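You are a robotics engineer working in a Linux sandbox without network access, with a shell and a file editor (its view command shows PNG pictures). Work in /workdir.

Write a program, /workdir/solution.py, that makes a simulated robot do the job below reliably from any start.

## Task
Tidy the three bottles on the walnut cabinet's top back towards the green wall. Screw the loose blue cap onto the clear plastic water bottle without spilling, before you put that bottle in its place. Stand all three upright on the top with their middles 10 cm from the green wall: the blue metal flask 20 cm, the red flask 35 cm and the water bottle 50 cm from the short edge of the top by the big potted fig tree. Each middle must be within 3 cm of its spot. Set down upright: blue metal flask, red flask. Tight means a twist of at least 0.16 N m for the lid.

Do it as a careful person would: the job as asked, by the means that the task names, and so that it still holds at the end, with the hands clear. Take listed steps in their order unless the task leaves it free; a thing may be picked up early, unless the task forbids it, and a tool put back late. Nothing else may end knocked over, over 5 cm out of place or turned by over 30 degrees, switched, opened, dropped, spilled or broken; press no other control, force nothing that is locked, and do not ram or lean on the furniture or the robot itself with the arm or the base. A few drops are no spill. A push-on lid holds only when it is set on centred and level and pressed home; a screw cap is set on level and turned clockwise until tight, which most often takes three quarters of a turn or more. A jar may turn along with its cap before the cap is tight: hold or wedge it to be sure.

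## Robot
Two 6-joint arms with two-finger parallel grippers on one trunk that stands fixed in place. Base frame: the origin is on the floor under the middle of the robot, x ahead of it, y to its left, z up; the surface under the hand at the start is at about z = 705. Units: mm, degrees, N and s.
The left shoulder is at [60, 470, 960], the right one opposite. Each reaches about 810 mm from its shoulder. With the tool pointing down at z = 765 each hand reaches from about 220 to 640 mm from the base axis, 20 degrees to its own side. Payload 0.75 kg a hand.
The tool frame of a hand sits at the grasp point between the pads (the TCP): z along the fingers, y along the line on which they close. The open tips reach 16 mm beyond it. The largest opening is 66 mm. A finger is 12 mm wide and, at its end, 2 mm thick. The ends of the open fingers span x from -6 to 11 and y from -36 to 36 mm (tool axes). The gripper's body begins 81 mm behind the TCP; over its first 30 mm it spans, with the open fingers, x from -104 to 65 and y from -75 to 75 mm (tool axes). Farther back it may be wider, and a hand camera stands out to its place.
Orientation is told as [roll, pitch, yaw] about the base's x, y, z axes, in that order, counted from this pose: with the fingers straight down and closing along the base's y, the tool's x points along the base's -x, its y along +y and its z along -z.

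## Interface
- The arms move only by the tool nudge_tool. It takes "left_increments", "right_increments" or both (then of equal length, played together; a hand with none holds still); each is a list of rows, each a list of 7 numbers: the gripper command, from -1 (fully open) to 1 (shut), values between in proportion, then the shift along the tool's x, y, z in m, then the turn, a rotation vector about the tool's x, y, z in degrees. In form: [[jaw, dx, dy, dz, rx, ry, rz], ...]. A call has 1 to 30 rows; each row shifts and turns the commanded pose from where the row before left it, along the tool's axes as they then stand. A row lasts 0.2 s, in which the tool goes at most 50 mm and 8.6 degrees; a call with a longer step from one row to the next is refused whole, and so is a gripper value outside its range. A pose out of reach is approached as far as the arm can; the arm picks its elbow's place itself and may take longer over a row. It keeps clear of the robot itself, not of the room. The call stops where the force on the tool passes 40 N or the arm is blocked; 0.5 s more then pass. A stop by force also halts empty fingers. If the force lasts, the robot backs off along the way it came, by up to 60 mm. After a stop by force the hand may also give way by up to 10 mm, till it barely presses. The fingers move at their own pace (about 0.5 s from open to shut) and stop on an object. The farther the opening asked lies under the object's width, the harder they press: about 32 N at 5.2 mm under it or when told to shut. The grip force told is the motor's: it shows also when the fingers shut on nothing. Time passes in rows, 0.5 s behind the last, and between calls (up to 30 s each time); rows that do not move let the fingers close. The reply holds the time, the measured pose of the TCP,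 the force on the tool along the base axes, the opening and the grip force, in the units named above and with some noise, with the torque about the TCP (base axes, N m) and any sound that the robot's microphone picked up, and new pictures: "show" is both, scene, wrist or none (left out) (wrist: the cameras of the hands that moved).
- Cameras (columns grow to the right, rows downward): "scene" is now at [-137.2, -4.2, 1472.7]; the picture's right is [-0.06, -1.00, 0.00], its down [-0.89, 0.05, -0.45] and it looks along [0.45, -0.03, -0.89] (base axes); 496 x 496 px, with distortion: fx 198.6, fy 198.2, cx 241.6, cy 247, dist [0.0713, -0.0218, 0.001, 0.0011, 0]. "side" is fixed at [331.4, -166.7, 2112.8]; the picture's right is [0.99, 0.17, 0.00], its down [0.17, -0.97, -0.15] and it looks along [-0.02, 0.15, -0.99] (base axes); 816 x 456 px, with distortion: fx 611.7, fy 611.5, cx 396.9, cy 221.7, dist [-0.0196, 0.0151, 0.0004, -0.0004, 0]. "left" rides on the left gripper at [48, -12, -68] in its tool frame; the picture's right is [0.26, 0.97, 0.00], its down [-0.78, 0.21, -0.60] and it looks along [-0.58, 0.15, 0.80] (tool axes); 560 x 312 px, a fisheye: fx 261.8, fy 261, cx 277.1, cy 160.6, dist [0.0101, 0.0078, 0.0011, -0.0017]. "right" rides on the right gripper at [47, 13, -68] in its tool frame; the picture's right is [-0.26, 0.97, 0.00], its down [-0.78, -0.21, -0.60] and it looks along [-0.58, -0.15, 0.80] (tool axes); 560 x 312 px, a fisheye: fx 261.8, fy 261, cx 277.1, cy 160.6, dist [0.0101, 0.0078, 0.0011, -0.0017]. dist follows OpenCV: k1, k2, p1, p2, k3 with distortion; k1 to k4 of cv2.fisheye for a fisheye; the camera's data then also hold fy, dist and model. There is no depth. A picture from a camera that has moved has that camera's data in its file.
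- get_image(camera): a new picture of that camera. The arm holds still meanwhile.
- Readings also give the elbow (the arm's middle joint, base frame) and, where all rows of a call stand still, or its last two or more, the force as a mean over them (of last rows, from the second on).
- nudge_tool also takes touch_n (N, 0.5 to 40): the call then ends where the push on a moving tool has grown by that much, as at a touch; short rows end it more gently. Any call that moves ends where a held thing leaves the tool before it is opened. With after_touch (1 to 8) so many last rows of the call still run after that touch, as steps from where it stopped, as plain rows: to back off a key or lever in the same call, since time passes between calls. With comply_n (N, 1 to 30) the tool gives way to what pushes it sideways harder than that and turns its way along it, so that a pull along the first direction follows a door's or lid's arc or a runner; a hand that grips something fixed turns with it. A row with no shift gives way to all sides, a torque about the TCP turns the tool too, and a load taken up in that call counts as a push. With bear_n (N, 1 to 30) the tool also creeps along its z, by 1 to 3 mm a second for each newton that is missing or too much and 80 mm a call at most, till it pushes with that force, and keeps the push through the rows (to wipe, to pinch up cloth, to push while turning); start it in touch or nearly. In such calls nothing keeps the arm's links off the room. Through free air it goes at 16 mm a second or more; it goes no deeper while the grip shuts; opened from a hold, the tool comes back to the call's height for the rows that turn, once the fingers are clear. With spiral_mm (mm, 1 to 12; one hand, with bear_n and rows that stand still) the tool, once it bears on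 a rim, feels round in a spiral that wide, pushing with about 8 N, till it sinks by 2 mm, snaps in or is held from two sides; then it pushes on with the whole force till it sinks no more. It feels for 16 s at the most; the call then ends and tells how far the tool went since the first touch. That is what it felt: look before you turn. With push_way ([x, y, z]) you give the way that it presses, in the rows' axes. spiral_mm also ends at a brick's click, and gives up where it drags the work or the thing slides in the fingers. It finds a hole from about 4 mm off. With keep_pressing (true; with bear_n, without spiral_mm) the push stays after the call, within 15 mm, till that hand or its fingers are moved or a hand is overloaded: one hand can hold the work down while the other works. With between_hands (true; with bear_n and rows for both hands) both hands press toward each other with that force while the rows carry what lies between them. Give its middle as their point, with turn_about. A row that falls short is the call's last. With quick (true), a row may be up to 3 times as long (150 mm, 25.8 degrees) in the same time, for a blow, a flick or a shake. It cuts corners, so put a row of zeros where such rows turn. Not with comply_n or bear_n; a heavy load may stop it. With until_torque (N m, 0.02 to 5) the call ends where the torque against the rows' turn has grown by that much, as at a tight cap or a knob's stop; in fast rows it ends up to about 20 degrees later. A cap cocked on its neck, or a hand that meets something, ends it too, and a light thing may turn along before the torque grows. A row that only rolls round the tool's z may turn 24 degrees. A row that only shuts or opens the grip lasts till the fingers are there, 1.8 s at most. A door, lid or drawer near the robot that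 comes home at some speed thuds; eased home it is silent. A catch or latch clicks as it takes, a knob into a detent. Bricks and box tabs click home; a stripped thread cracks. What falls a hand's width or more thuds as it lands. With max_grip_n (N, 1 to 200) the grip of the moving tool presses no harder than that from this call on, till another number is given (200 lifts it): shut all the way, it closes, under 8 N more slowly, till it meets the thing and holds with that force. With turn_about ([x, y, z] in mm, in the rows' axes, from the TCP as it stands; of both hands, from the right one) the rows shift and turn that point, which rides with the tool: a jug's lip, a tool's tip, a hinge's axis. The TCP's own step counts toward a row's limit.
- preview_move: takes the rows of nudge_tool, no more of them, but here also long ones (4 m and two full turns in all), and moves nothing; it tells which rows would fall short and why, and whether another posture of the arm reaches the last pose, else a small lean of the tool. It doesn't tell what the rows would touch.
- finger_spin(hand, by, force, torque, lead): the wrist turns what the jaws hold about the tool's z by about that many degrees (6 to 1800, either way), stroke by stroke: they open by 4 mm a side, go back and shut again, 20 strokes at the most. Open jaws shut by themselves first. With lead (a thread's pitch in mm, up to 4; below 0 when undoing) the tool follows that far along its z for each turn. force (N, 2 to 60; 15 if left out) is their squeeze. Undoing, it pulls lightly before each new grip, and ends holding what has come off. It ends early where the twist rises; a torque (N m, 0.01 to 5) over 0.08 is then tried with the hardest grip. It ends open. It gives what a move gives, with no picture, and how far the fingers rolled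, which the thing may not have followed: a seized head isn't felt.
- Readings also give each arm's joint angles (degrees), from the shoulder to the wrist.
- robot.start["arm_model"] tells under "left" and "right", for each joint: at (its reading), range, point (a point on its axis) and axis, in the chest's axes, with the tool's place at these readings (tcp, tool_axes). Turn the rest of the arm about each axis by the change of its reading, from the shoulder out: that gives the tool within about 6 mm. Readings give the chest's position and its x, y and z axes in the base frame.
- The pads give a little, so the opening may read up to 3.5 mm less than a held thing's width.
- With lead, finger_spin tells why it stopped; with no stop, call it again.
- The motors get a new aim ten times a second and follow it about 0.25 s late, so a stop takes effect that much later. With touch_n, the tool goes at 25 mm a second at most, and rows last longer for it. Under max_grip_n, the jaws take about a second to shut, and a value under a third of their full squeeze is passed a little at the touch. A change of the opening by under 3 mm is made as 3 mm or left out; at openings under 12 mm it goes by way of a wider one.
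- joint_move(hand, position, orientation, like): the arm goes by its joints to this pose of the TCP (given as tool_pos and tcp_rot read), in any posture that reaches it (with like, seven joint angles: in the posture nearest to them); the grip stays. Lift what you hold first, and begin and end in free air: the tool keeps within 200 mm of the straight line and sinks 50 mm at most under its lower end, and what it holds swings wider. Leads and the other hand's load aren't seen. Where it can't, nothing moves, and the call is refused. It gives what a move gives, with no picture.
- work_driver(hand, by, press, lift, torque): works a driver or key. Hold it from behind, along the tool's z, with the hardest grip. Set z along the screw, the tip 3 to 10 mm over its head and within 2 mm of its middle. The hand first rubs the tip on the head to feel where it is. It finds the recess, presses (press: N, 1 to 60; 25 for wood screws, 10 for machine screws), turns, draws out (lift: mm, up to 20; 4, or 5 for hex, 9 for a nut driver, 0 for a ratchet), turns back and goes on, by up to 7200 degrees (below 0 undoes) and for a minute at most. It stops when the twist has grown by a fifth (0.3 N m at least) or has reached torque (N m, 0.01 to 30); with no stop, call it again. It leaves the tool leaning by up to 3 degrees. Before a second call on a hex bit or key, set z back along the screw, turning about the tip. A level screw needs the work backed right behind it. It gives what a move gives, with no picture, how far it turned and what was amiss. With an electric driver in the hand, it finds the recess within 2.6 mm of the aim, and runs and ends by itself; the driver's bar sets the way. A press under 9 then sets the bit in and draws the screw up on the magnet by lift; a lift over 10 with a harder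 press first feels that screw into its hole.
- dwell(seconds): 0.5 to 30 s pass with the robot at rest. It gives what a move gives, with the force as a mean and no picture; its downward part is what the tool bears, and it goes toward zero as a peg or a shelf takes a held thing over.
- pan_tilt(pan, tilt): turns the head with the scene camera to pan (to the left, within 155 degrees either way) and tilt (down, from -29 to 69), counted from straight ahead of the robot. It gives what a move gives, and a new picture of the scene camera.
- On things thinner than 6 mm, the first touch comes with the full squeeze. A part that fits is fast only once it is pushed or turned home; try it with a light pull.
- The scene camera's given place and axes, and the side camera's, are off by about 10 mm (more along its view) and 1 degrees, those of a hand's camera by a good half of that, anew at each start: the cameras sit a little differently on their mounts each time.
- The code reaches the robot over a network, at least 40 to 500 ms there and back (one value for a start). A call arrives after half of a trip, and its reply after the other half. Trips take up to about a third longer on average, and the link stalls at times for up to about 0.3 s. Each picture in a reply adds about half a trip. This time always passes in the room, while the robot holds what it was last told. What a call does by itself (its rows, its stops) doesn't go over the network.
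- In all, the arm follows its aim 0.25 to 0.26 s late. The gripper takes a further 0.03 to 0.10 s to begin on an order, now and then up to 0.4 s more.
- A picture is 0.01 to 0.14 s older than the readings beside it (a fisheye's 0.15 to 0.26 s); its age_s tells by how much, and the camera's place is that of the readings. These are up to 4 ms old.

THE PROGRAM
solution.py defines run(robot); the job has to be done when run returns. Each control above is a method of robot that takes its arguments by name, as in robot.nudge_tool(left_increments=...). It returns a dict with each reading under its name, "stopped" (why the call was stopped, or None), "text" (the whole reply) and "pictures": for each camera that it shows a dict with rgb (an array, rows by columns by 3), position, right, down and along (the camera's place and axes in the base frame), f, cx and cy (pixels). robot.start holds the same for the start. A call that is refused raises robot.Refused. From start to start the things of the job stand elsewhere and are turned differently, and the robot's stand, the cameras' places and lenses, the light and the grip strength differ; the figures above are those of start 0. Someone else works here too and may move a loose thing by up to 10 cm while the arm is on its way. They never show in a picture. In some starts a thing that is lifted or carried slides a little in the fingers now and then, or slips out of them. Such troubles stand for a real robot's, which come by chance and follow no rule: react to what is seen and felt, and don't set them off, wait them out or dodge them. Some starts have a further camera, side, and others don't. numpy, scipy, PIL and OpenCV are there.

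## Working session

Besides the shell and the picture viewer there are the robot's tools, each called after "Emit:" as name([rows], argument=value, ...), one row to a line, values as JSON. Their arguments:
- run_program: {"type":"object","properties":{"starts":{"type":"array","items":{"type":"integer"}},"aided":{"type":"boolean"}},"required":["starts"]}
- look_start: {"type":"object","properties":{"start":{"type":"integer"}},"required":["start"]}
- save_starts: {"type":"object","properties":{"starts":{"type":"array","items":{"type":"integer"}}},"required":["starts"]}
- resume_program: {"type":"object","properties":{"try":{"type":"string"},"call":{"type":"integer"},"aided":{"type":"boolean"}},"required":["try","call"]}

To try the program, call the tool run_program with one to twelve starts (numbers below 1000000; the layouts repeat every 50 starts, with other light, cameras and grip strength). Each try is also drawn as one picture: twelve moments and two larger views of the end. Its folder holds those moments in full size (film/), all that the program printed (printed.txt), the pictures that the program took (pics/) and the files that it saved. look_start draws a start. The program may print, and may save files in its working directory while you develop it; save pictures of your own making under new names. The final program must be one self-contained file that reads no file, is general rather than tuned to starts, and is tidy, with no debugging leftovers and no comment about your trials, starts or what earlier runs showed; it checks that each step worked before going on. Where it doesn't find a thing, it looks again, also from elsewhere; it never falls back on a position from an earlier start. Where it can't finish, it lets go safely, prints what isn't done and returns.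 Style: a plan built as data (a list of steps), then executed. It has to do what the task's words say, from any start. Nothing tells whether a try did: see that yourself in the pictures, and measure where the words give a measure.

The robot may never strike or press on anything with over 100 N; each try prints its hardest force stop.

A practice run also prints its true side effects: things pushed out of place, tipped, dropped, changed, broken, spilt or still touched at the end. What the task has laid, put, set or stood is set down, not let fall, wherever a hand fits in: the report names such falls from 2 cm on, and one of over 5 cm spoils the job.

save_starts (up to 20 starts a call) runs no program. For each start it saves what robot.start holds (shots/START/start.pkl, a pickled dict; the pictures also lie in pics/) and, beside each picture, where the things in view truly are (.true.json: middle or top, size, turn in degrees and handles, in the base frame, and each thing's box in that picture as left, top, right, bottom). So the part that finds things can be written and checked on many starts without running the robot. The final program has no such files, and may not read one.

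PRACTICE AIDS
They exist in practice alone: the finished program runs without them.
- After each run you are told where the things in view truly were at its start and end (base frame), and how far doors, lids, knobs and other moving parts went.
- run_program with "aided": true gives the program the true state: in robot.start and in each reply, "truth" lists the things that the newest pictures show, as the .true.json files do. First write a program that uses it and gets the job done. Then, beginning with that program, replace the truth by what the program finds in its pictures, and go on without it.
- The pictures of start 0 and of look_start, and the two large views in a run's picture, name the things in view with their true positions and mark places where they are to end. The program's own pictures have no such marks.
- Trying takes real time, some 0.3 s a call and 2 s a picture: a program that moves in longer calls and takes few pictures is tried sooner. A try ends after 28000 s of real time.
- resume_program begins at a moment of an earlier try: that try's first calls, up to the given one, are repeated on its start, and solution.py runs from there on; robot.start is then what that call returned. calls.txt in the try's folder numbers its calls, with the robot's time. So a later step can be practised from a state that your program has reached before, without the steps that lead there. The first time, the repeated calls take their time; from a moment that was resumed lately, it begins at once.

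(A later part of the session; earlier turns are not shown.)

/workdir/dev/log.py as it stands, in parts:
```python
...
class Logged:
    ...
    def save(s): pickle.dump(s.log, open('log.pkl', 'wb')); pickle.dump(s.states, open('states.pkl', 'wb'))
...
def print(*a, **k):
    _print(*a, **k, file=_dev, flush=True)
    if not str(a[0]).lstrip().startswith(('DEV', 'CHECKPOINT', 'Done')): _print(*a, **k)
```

View /tmp/ends.png

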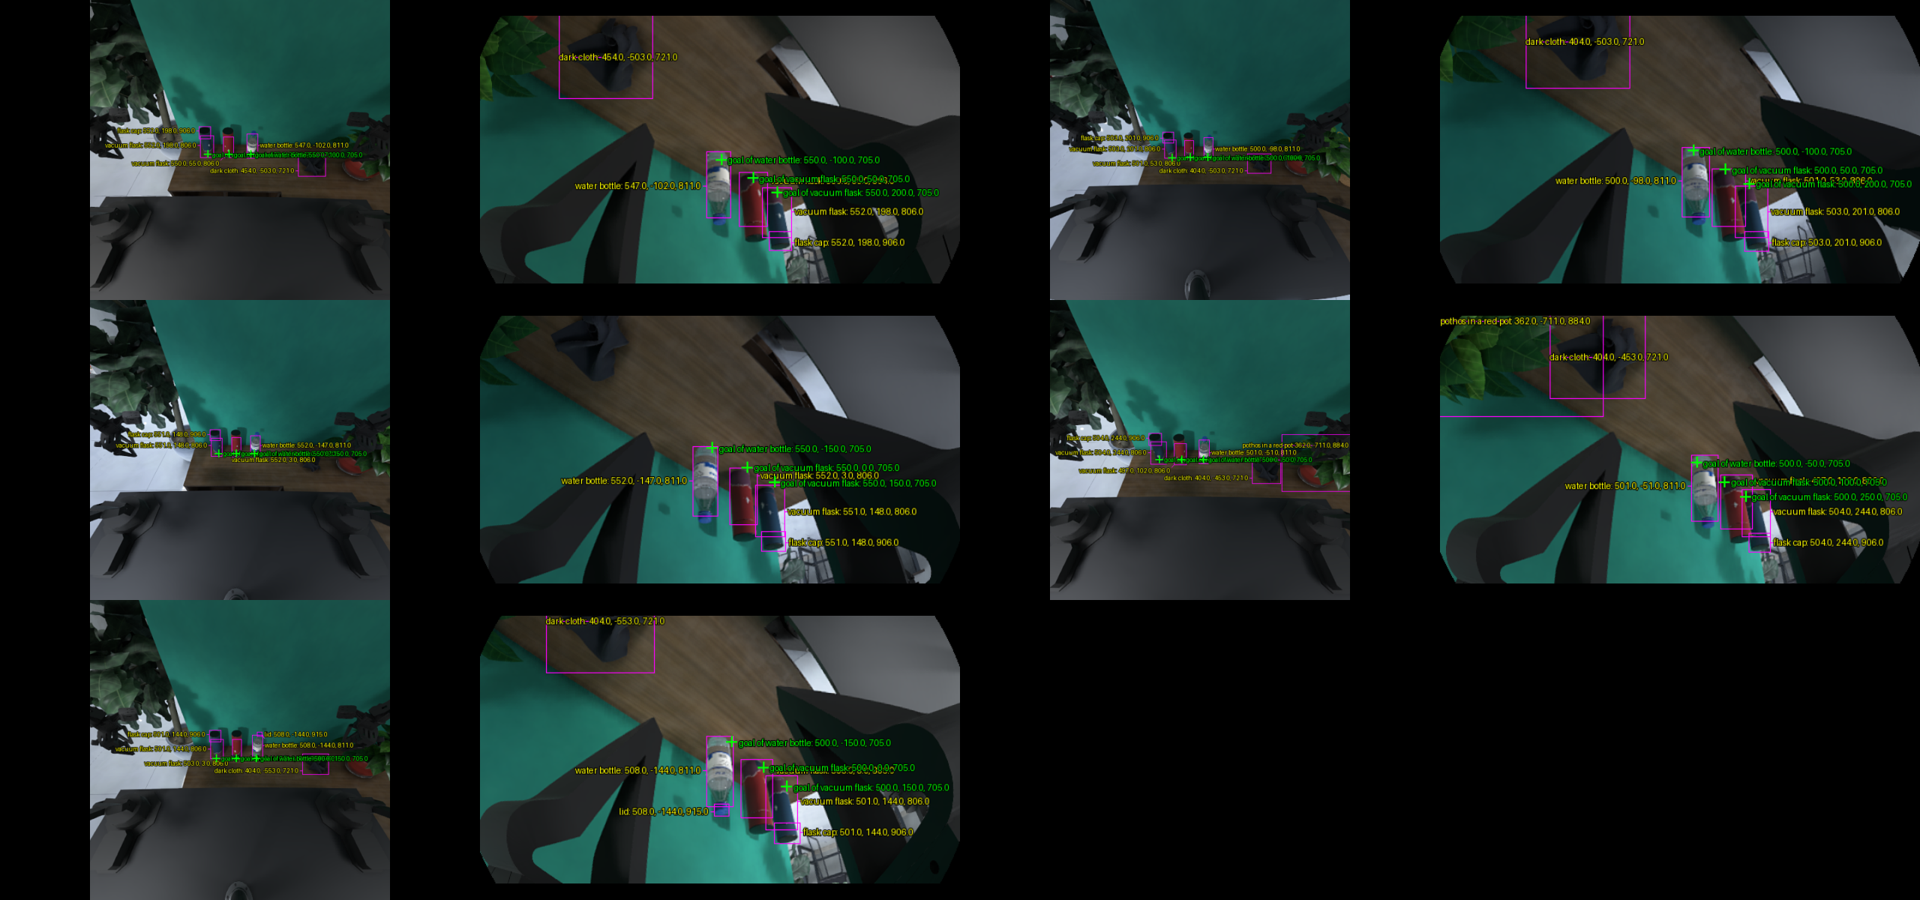

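Emit:
run_program(starts=[45,46,47,48,49])

```text
start 45: the program ran to its end; ended at 587 s after 349 calls; force stops 0; side effects: none; picture: runs/042_start45/film.png
truly, at the start (base frame, mm): vacuum flask middle [336.0, 224.0, 806.0], turned -36.0 degrees; narrow walnut top top [460.0, 18.0, 705.0], turned -90.0 degrees; vacuum flask middle [389.0, 75.0, 806.0], turned -99.0 degrees; water bottle middle [401.0, -132.0, 811.0], turned -172.0 degrees; flask cap middle [389.0, 75.0, 906.0], turned -99.0 degrees; flask cap middle [336.0, 224.0, 906.0], turned -36.0 degrees; lid middle [292.0, -230.0, 711.0], turned -90.0 degrees
truly, at the end (base frame, mm): vacuum flask middle [563.0, 149.0, 806.0], turned -26.0 degrees; narrow walnut top top [460.0, 18.0, 705.0], turned -90.0 degrees; vacuum flask middle [553.0, -4.0, 806.0], turned -114.0 degrees; water bottle middle [553.0, -151.0, 811.0], turned 176.0 degrees; dark cloth middle [454.0, -553.0, 721.0], its own corners [[433.0, -533.0, 706.0], [383.0, -590.0, 721.0], [511.0, -660.0, 706.0], [513.0, -513.0, 706.0]], 37% lying open
Done: find the wall and the top's short edge.
Done: screw the cap onto the water bottle.
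Done: stand the blue flask on its spot.
Done: stand the red flask on its spot.
Done: stand the water bottle on its spot.
Done: check the whole row.

start 46: the program ran to its end; ended at 654 s after 363 calls; force stops 0; side effects: none; picture: runs/042_start46/film.png
truly, at the start (base frame, mm): vacuum flask middle [323.0, 264.0, 806.0], turned 174.0 degrees; narrow walnut top top [410.0, 119.0, 705.0], turned -90.0 degrees; vacuum flask middle [355.0, 169.0, 806.0], turned 12.0 degrees; water bottle middle [269.0, -37.0, 811.0], turned 17.0 degrees; flask cap middle [323.0, 264.0, 906.0], turned 174.0 degrees; flask cap middle [355.0, 169.0, 906.0], turned 12.0 degrees; lid middle [335.0, -130.0, 711.0], turned -90.0 degrees
truly, at the end (base frame, mm): vacuum flask middle [505.0, 249.0, 806.0], turned -176.0 degrees; narrow walnut top top [410.0, 119.0, 705.0], turned -90.0 degrees; vacuum flask middle [499.0, 98.0, 806.0], turned 37.0 degrees; water bottle middle [498.0, -51.0, 811.0], turned -1.0 degrees; flask cap middle [505.0, 249.0, 906.0], turned -176.0 degrees; dark cloth middle [404.0, -453.0, 721.0], its own corners [[384.0, -433.0, 706.0], [333.0, -490.0, 721.0], [461.0, -560.0, 706.0], [463.0, -413.0, 706.0]], 37% lying open; pothos in a red pot middle [362.0, -711.0, 884.0], turned -90.0 degrees
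Done: find the wall and the top's short edge.
Done: screw the cap onto the water bottle.
Done: stand the blue flask on its spot.
Done: stand the red flask on its spot.
Done: stand the water bottle on its spot.
Done: check the whole row.

start 47: the program ran to its end; ended at 653 s after 370 calls; force stops 0; side effects: none; picture: runs/042_start47/film.png
truly, at the start (base frame, mm): vacuum flask middle [289.0, 241.0, 806.0], turned 157.0 degrees; narrow walnut top top [410.0, 19.0, 705.0], turned -90.0 degrees; vacuum flask middle [333.0, 76.0, 806.0], turned 158.0 degrees; water bottle middle [325.0, -87.0, 811.0], turned 130.0 degrees; flask cap middle [333.0, 76.0, 906.0], turned 158.0 degrees; flask cap middle [289.0, 241.0, 906.0], turned 157.0 degrees; lid middle [258.0, -230.0, 711.0], turned -90.0 degrees
truly, at the end (base frame, mm): vacuum flask middle [501.0, 150.0, 806.0], turned 167.0 degrees; narrow walnut top top [410.0, 19.0, 705.0], turned -90.0 degrees; vacuum flask middle [503.0, -1.0, 806.0], turned 125.0 degrees; water bottle middle [499.0, -151.0, 811.0], turned 107.0 degrees; lid middle [499.0, -151.0, 915.0], turned 118.0 degrees; dark cloth middle [404.0, -553.0, 721.0], its own corners [[384.0, -533.0, 706.0], [333.0, -590.0, 721.0], [461.0, -660.0, 706.0], [463.0, -513.0, 706.0]], 37% lying open; flask cap middle [501.0, 150.0, 906.0], turned 167.0 degrees
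Done: find the wall and the top's short edge.
Done: screw the cap onto the water bottle.
Done: stand the blue flask on its spot.
Done: stand the red flask on its spot.
Done: stand the water bottle on its spot.
Done: check the whole row.

start 48: the program ran to its end; ended at 695 s after 377 calls; force stops 0; side effects: none; picture: runs/042_start48/film.png
truly, at the start (base frame, mm): vacuum flask middle [265.0, 303.0, 806.0], turned 170.0 degrees; narrow walnut top top [360.0, 68.0, 705.0], turned -90.0 degrees; vacuum flask middle [318.0, 141.0, 806.0], turned 87.0 degrees; water bottle middle [307.0, 51.0, 811.0], turned -28.0 degrees; flask cap middle [318.0, 141.0, 906.0], turned 87.0 degrees; flask cap middle [265.0, 303.0, 906.0], turned 170.0 degrees; lid middle [250.0, -61.0, 711.0], turned -90.0 degrees
truly, at the end (base frame, mm): vacuum flask middle [453.0, 199.0, 806.0], turned 162.0 degrees; narrow walnut top top [360.0, 68.0, 705.0], turned -90.0 degrees; vacuum flask middle [452.0, 52.0, 806.0], turned 86.0 degrees; water bottle middle [452.0, -98.0, 811.0], turned -50.0 degrees; flask cap middle [453.0, 199.0, 906.0], turned 162.0 degrees; dark cloth middle [354.0, -503.0, 721.0], its own corners [[333.0, -483.0, 706.0], [283.0, -540.0, 721.0], [411.0, -610.0, 706.0], [413.0, -463.0, 706.0]], 37% lying open; lid middle [452.0, -98.0, 915.0], turned 177.0 degrees
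Done: find the wall and the top's short edge.
Done: screw the cap onto the water bottle.
Done: stand the blue flask on its spot.
Done: stand the red flask on its spot.
Done: stand the water bottle on its spot.
Done: check the whole row.

start 49: the program ran to its end; ended at 707 s after 381 calls; force stops 0; side effects: none; picture: runs/042_start49/film.png
truly, at the start (base frame, mm): vacuum flask middle [365.0, 251.0, 806.0], turned -133.0 degrees; narrow walnut top top [460.0, 69.0, 705.0], turned -90.0 degrees; vacuum flask middle [312.0, 146.0, 806.0], turned -59.0 degrees; water bottle middle [305.0, -16.0, 811.0], turned -148.0 degrees; flask cap middle [312.0, 146.0, 906.0], turned -59.0 degrees; flask cap middle [365.0, 251.0, 906.0], turned -133.0 degrees; lid middle [350.0, -124.0, 711.0], turned -90.0 degrees
truly, at the end (base frame, mm): vacuum flask middle [550.0, 201.0, 806.0], turned -101.0 degrees; narrow walnut top top [460.0, 69.0, 705.0], turned -90.0 degrees; vacuum flask middle [552.0, 49.0, 806.0], turned -55.0 degrees; water bottle middle [552.0, -105.0, 811.0], turned -174.0 degrees; flask cap middle [550.0, 201.0, 906.0], turned -101.0 degrees; dark cloth middle [454.0, -503.0, 721.0], its own corners [[434.0, -483.0, 706.0], [383.0, -540.0, 721.0], [511.0, -610.0, 706.0], [513.0, -463.0, 706.0]], 37% lying open
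Done: find the wall and the top's short edge.
Done: screw the cap onto the water bottle.
Done: stand the blue flask on its spot.
Done: stand the red flask on its spot.
Done: stand the water bottle on its spot.
Done: check the whole row.
```

```bash
cd /workdir && cmp solution.py /tmp/final_v1.py && echo same; ls runs | tail -5
```

```text
same
042_start45
042_start46
042_start47
042_start48
042_start49
```

```bash
cd /workdir && python3 - <<'E'
import glob,numpy as np,cv2
from PIL import Image
ends={40:((550,400),[(552,198),(550,55),(547,-102)]),41:((500,400),[(503,201),(501,53),(500,-98)]),42:((550,350),[(551,148),(552,3),(552,-147)]),
43:((500,450),[(504,244),(497,102),(501,-51)]),44:((500,350),[(501,144),(503,3),(508,-144)]),45:((550,350),[(563,149),(553,-4),(553,-151)]),
46:((500,450),[(505,249),(499,98),(498,-51)]),47:((500,350),[(501,150),(503,-1),(499,-151)]),48:((450,400),[(453,199),(452,52),(452,-98)]),49:((550,400),[(550,201),(552,49),(552,-105)])}
for s,((x,e),P) in ends.items(): print(s,[round(float(np.hypot(p[0]-x,p[1]-(e-d))),1) for p,d in zip(P,(200,350,500))])
W=Image.new('RGB',(1280*2,400*3))
for k,s in enumerate(range(45,50)):
    im=Image.open(f'runs/042_start{s}/film.png').convert('RGB'); W.paste(im.crop((0,600,1280,1000)),(k%2*1280,k//2*400))
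W.resize((1920,900)).save('/tmp/ends.png')
rows=[]
for s in range(40,50):
    d=glob.glob(f'runs/04[12]_start{s}')[0]; F=sorted(glob.glob(d+'/pics/*_scene.png'))[2:]; print(s,len(F))
    T=[cv2.resize((255*(np.asarray(Image.open(f).convert('RGB'))[170:340,20:360]/255.)**.7).astype(np.uint8),(200,100),interpolation=cv2.INTER_AREA) for f in F]
    T=(T+[np.zeros_like(T[0])]*20)[:20]; rows+=[np.hstack(T[:10]),np.hstack(T[10:])]
Image.fromarray(np.vstack(rows)).save('/tmp/all.png')
C=[]
for s in range(40,50):
    d=glob.glob(f'runs/04[12]_start{s}')[0]; im=np.asarray(Image.open(sorted(glob.glob(d+'/pics/*_right.png'))[-1]).convert('RGB'))[130:300,230:400]
    im=cv2.resize((255*(im/255.)**.7).astype(np.uint8),None,fx=2.2,fy=2.2,interpolation=cv2.INTER_CUBIC); cv2.putText(im,str(s),(5,22),0,.7,(255,255,0),2); C.append(im)
Image.fromarray(np.vstack([np.hstack(C[:5]),np.hstack(C[5:])])).save('/tmp/caps.png')
E
grep -c Trouble runs/04[12]_*/printed.txt
```

```text
40 [2.8, 5.0, 3.6]
41 [3.2, 3.2, 2.0]
42 [2.2, 3.6, 3.6]
43 [7.2, 3.6, 1.4]
44 [6.1, 4.2, 10.0]
45 [13.0, 5.0, 3.2]
46 [5.1, 2.2, 2.2]
47 [1.0, 3.2, 1.4]
48 [3.2, 2.8, 2.8]
49 [1.0, 2.2, 5.4]
40 17
41 17
42 17
43 21
44 17
45 13
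46 17
47 17
48 17
49 17
runs/041_start40/printed.txt:0
runs/041_start41/printed.txt:0
runs/041_start42/printed.txt:0
runs/041_start43/printed.txt:0
runs/041_start44/printed.txt:0
runs/042_start45/printed.txt:0
runs/042_start46/printed.txt:0
runs/042_start47/printed.txt:0
runs/042_start48/printed.txt:0
runs/042_start49/printed.txt:0
```

View /tmp/ends.png

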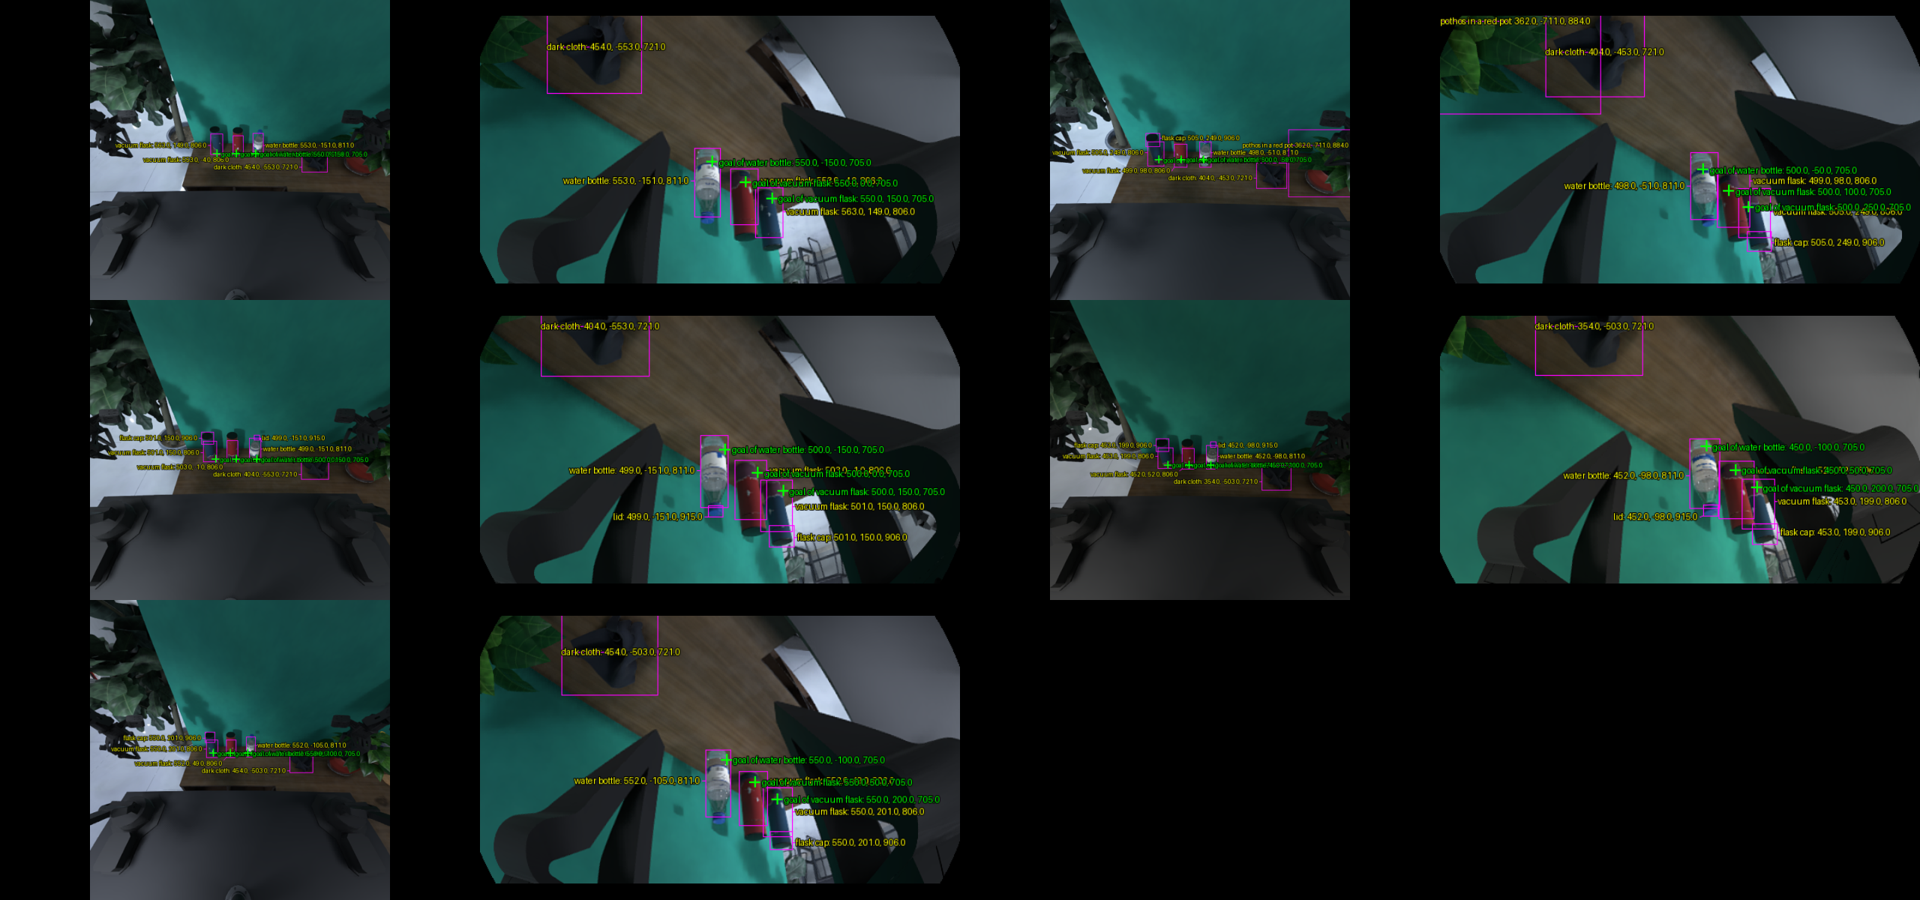

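View /tmp/all.png

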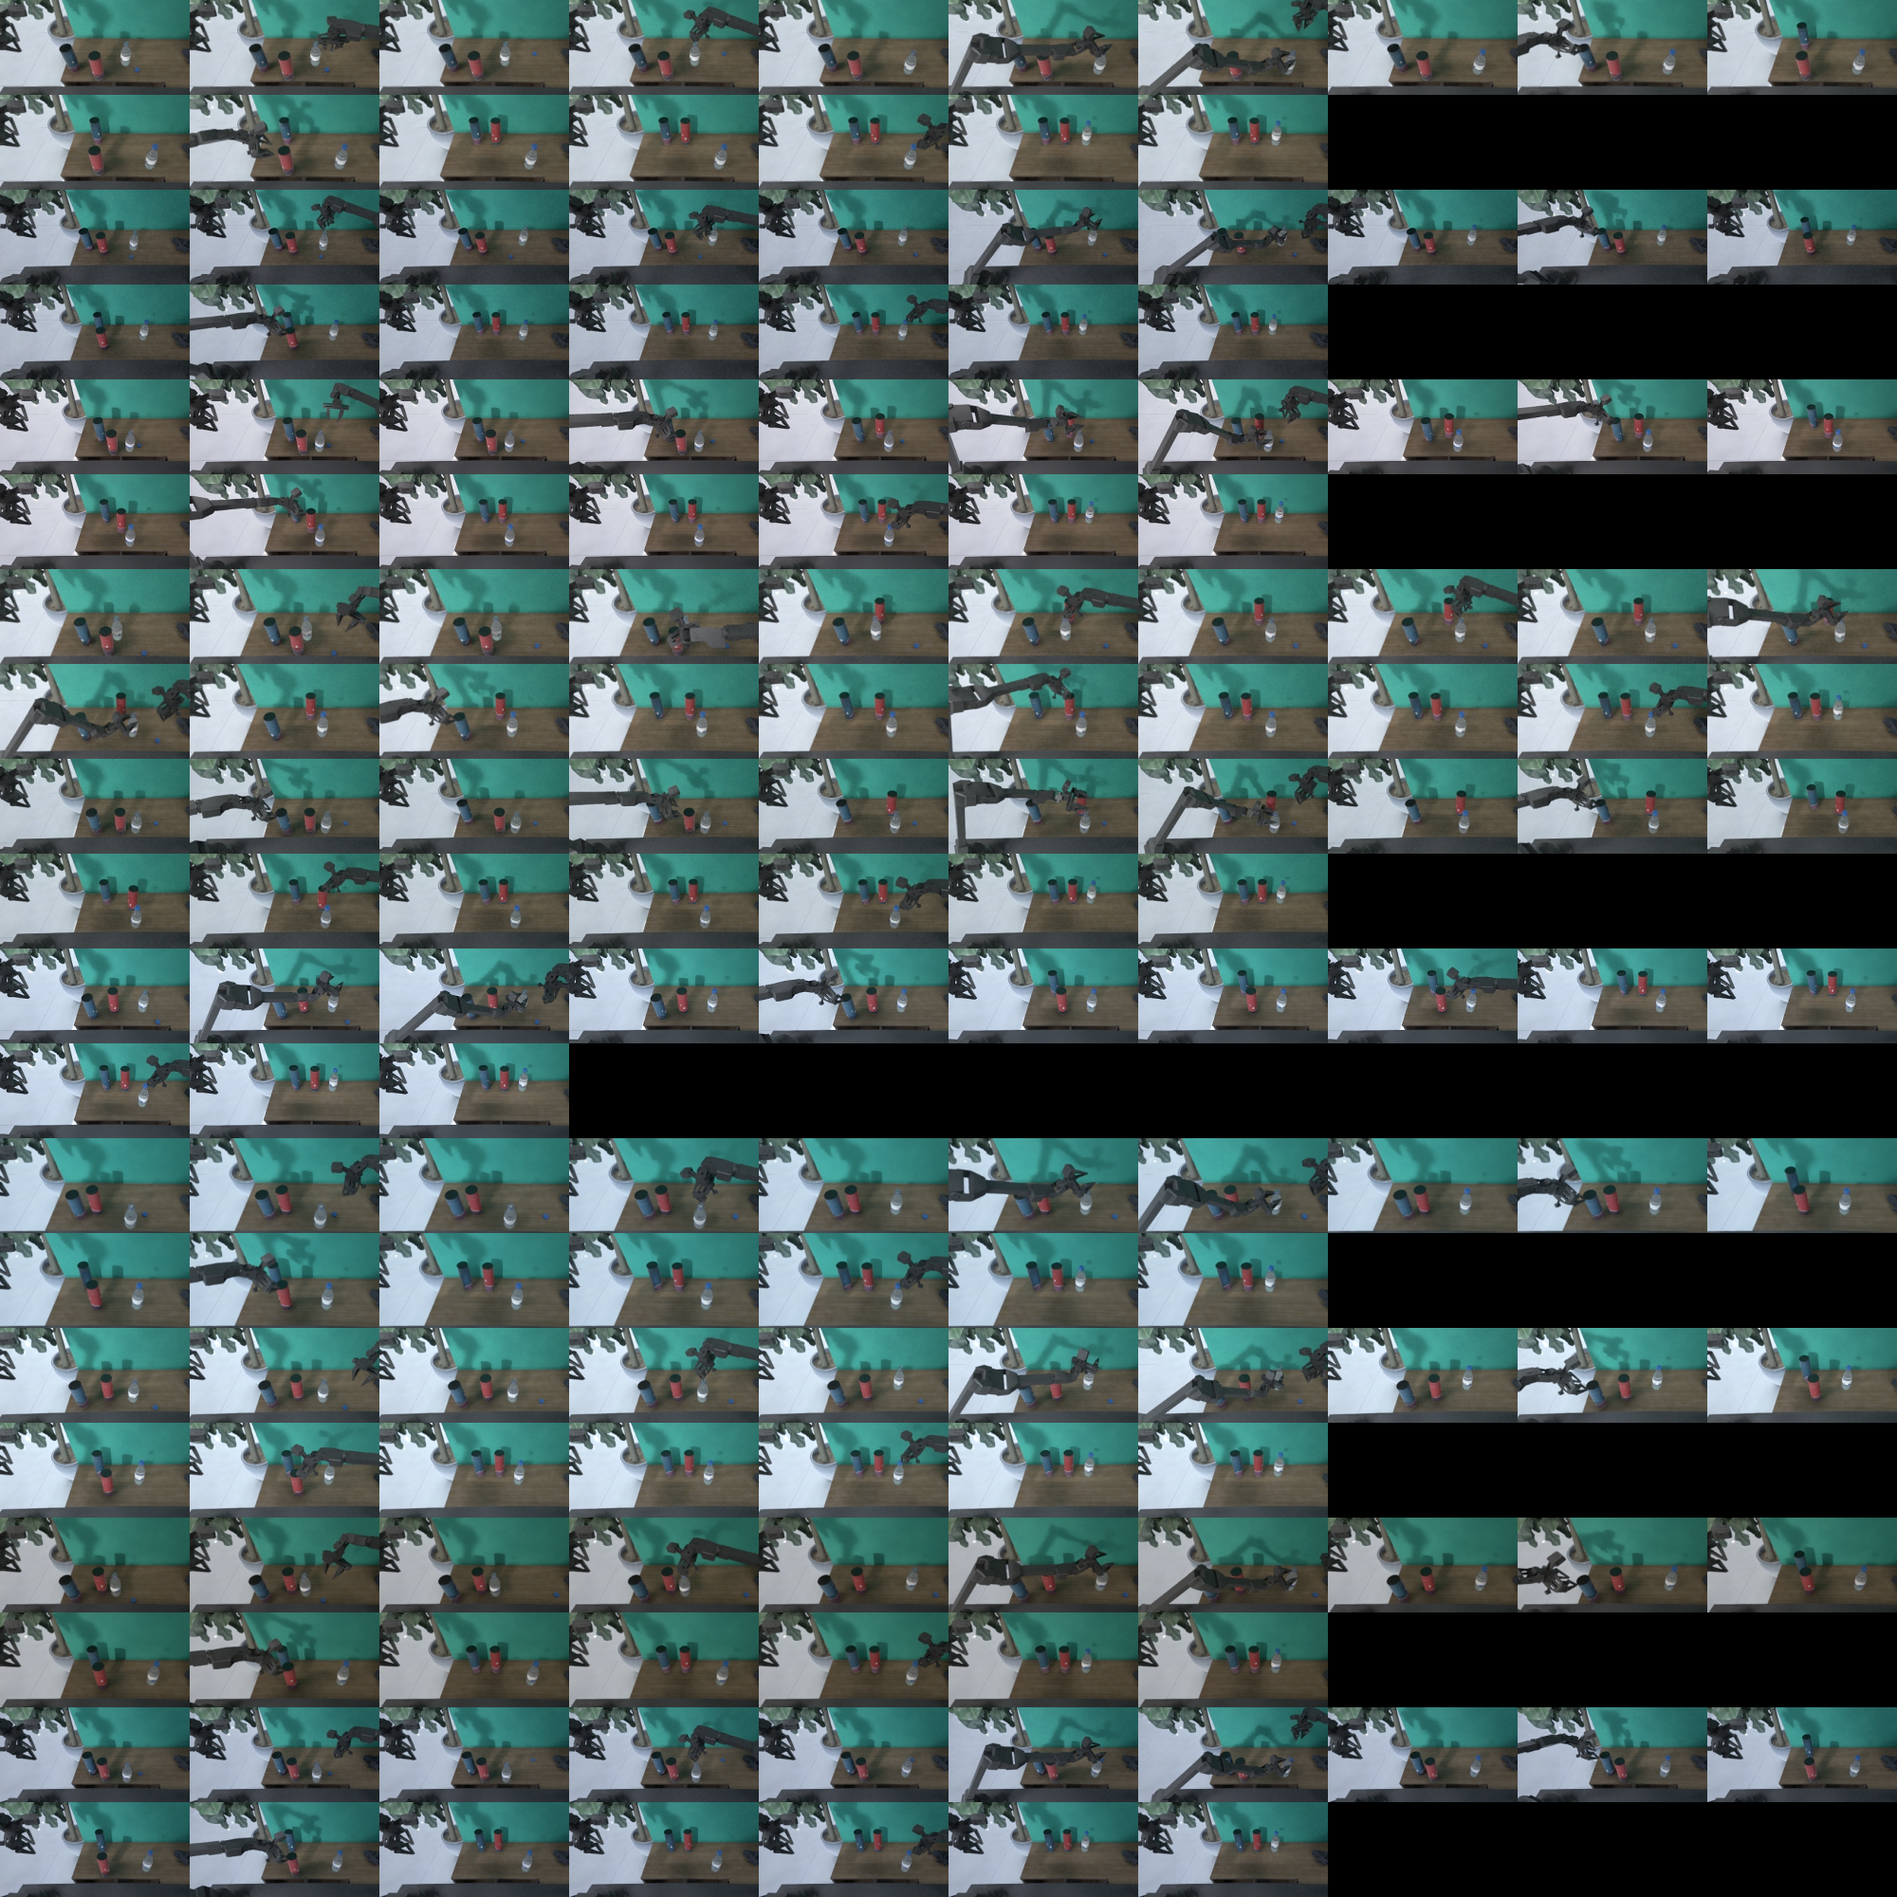

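View /tmp/caps.png

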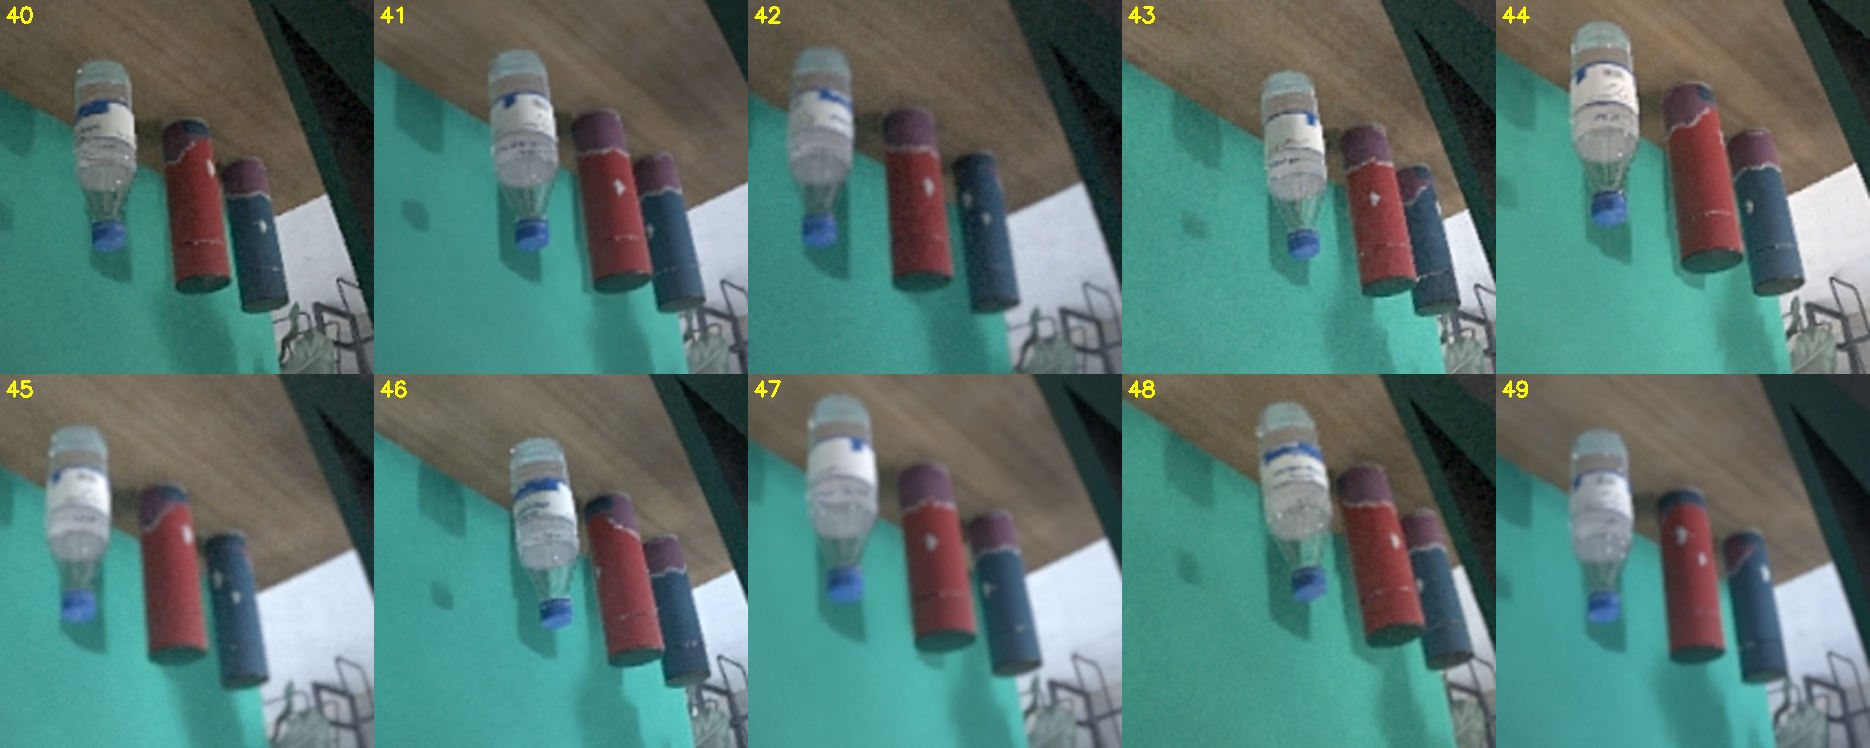

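```bash
cd /workdir && cmp solution.py /tmp/final_v1.py && echo identical && python3 -c "import ast;ast.parse(open('solution.py').read());print('parses')" && wc -l solution.py && grep -nE "open\(|pickle|np\.load|imread|imwrite|truth|DEV" solution.py; echo "grep done"
```

```text
identical
parses
1671 solution.py
grep done
```

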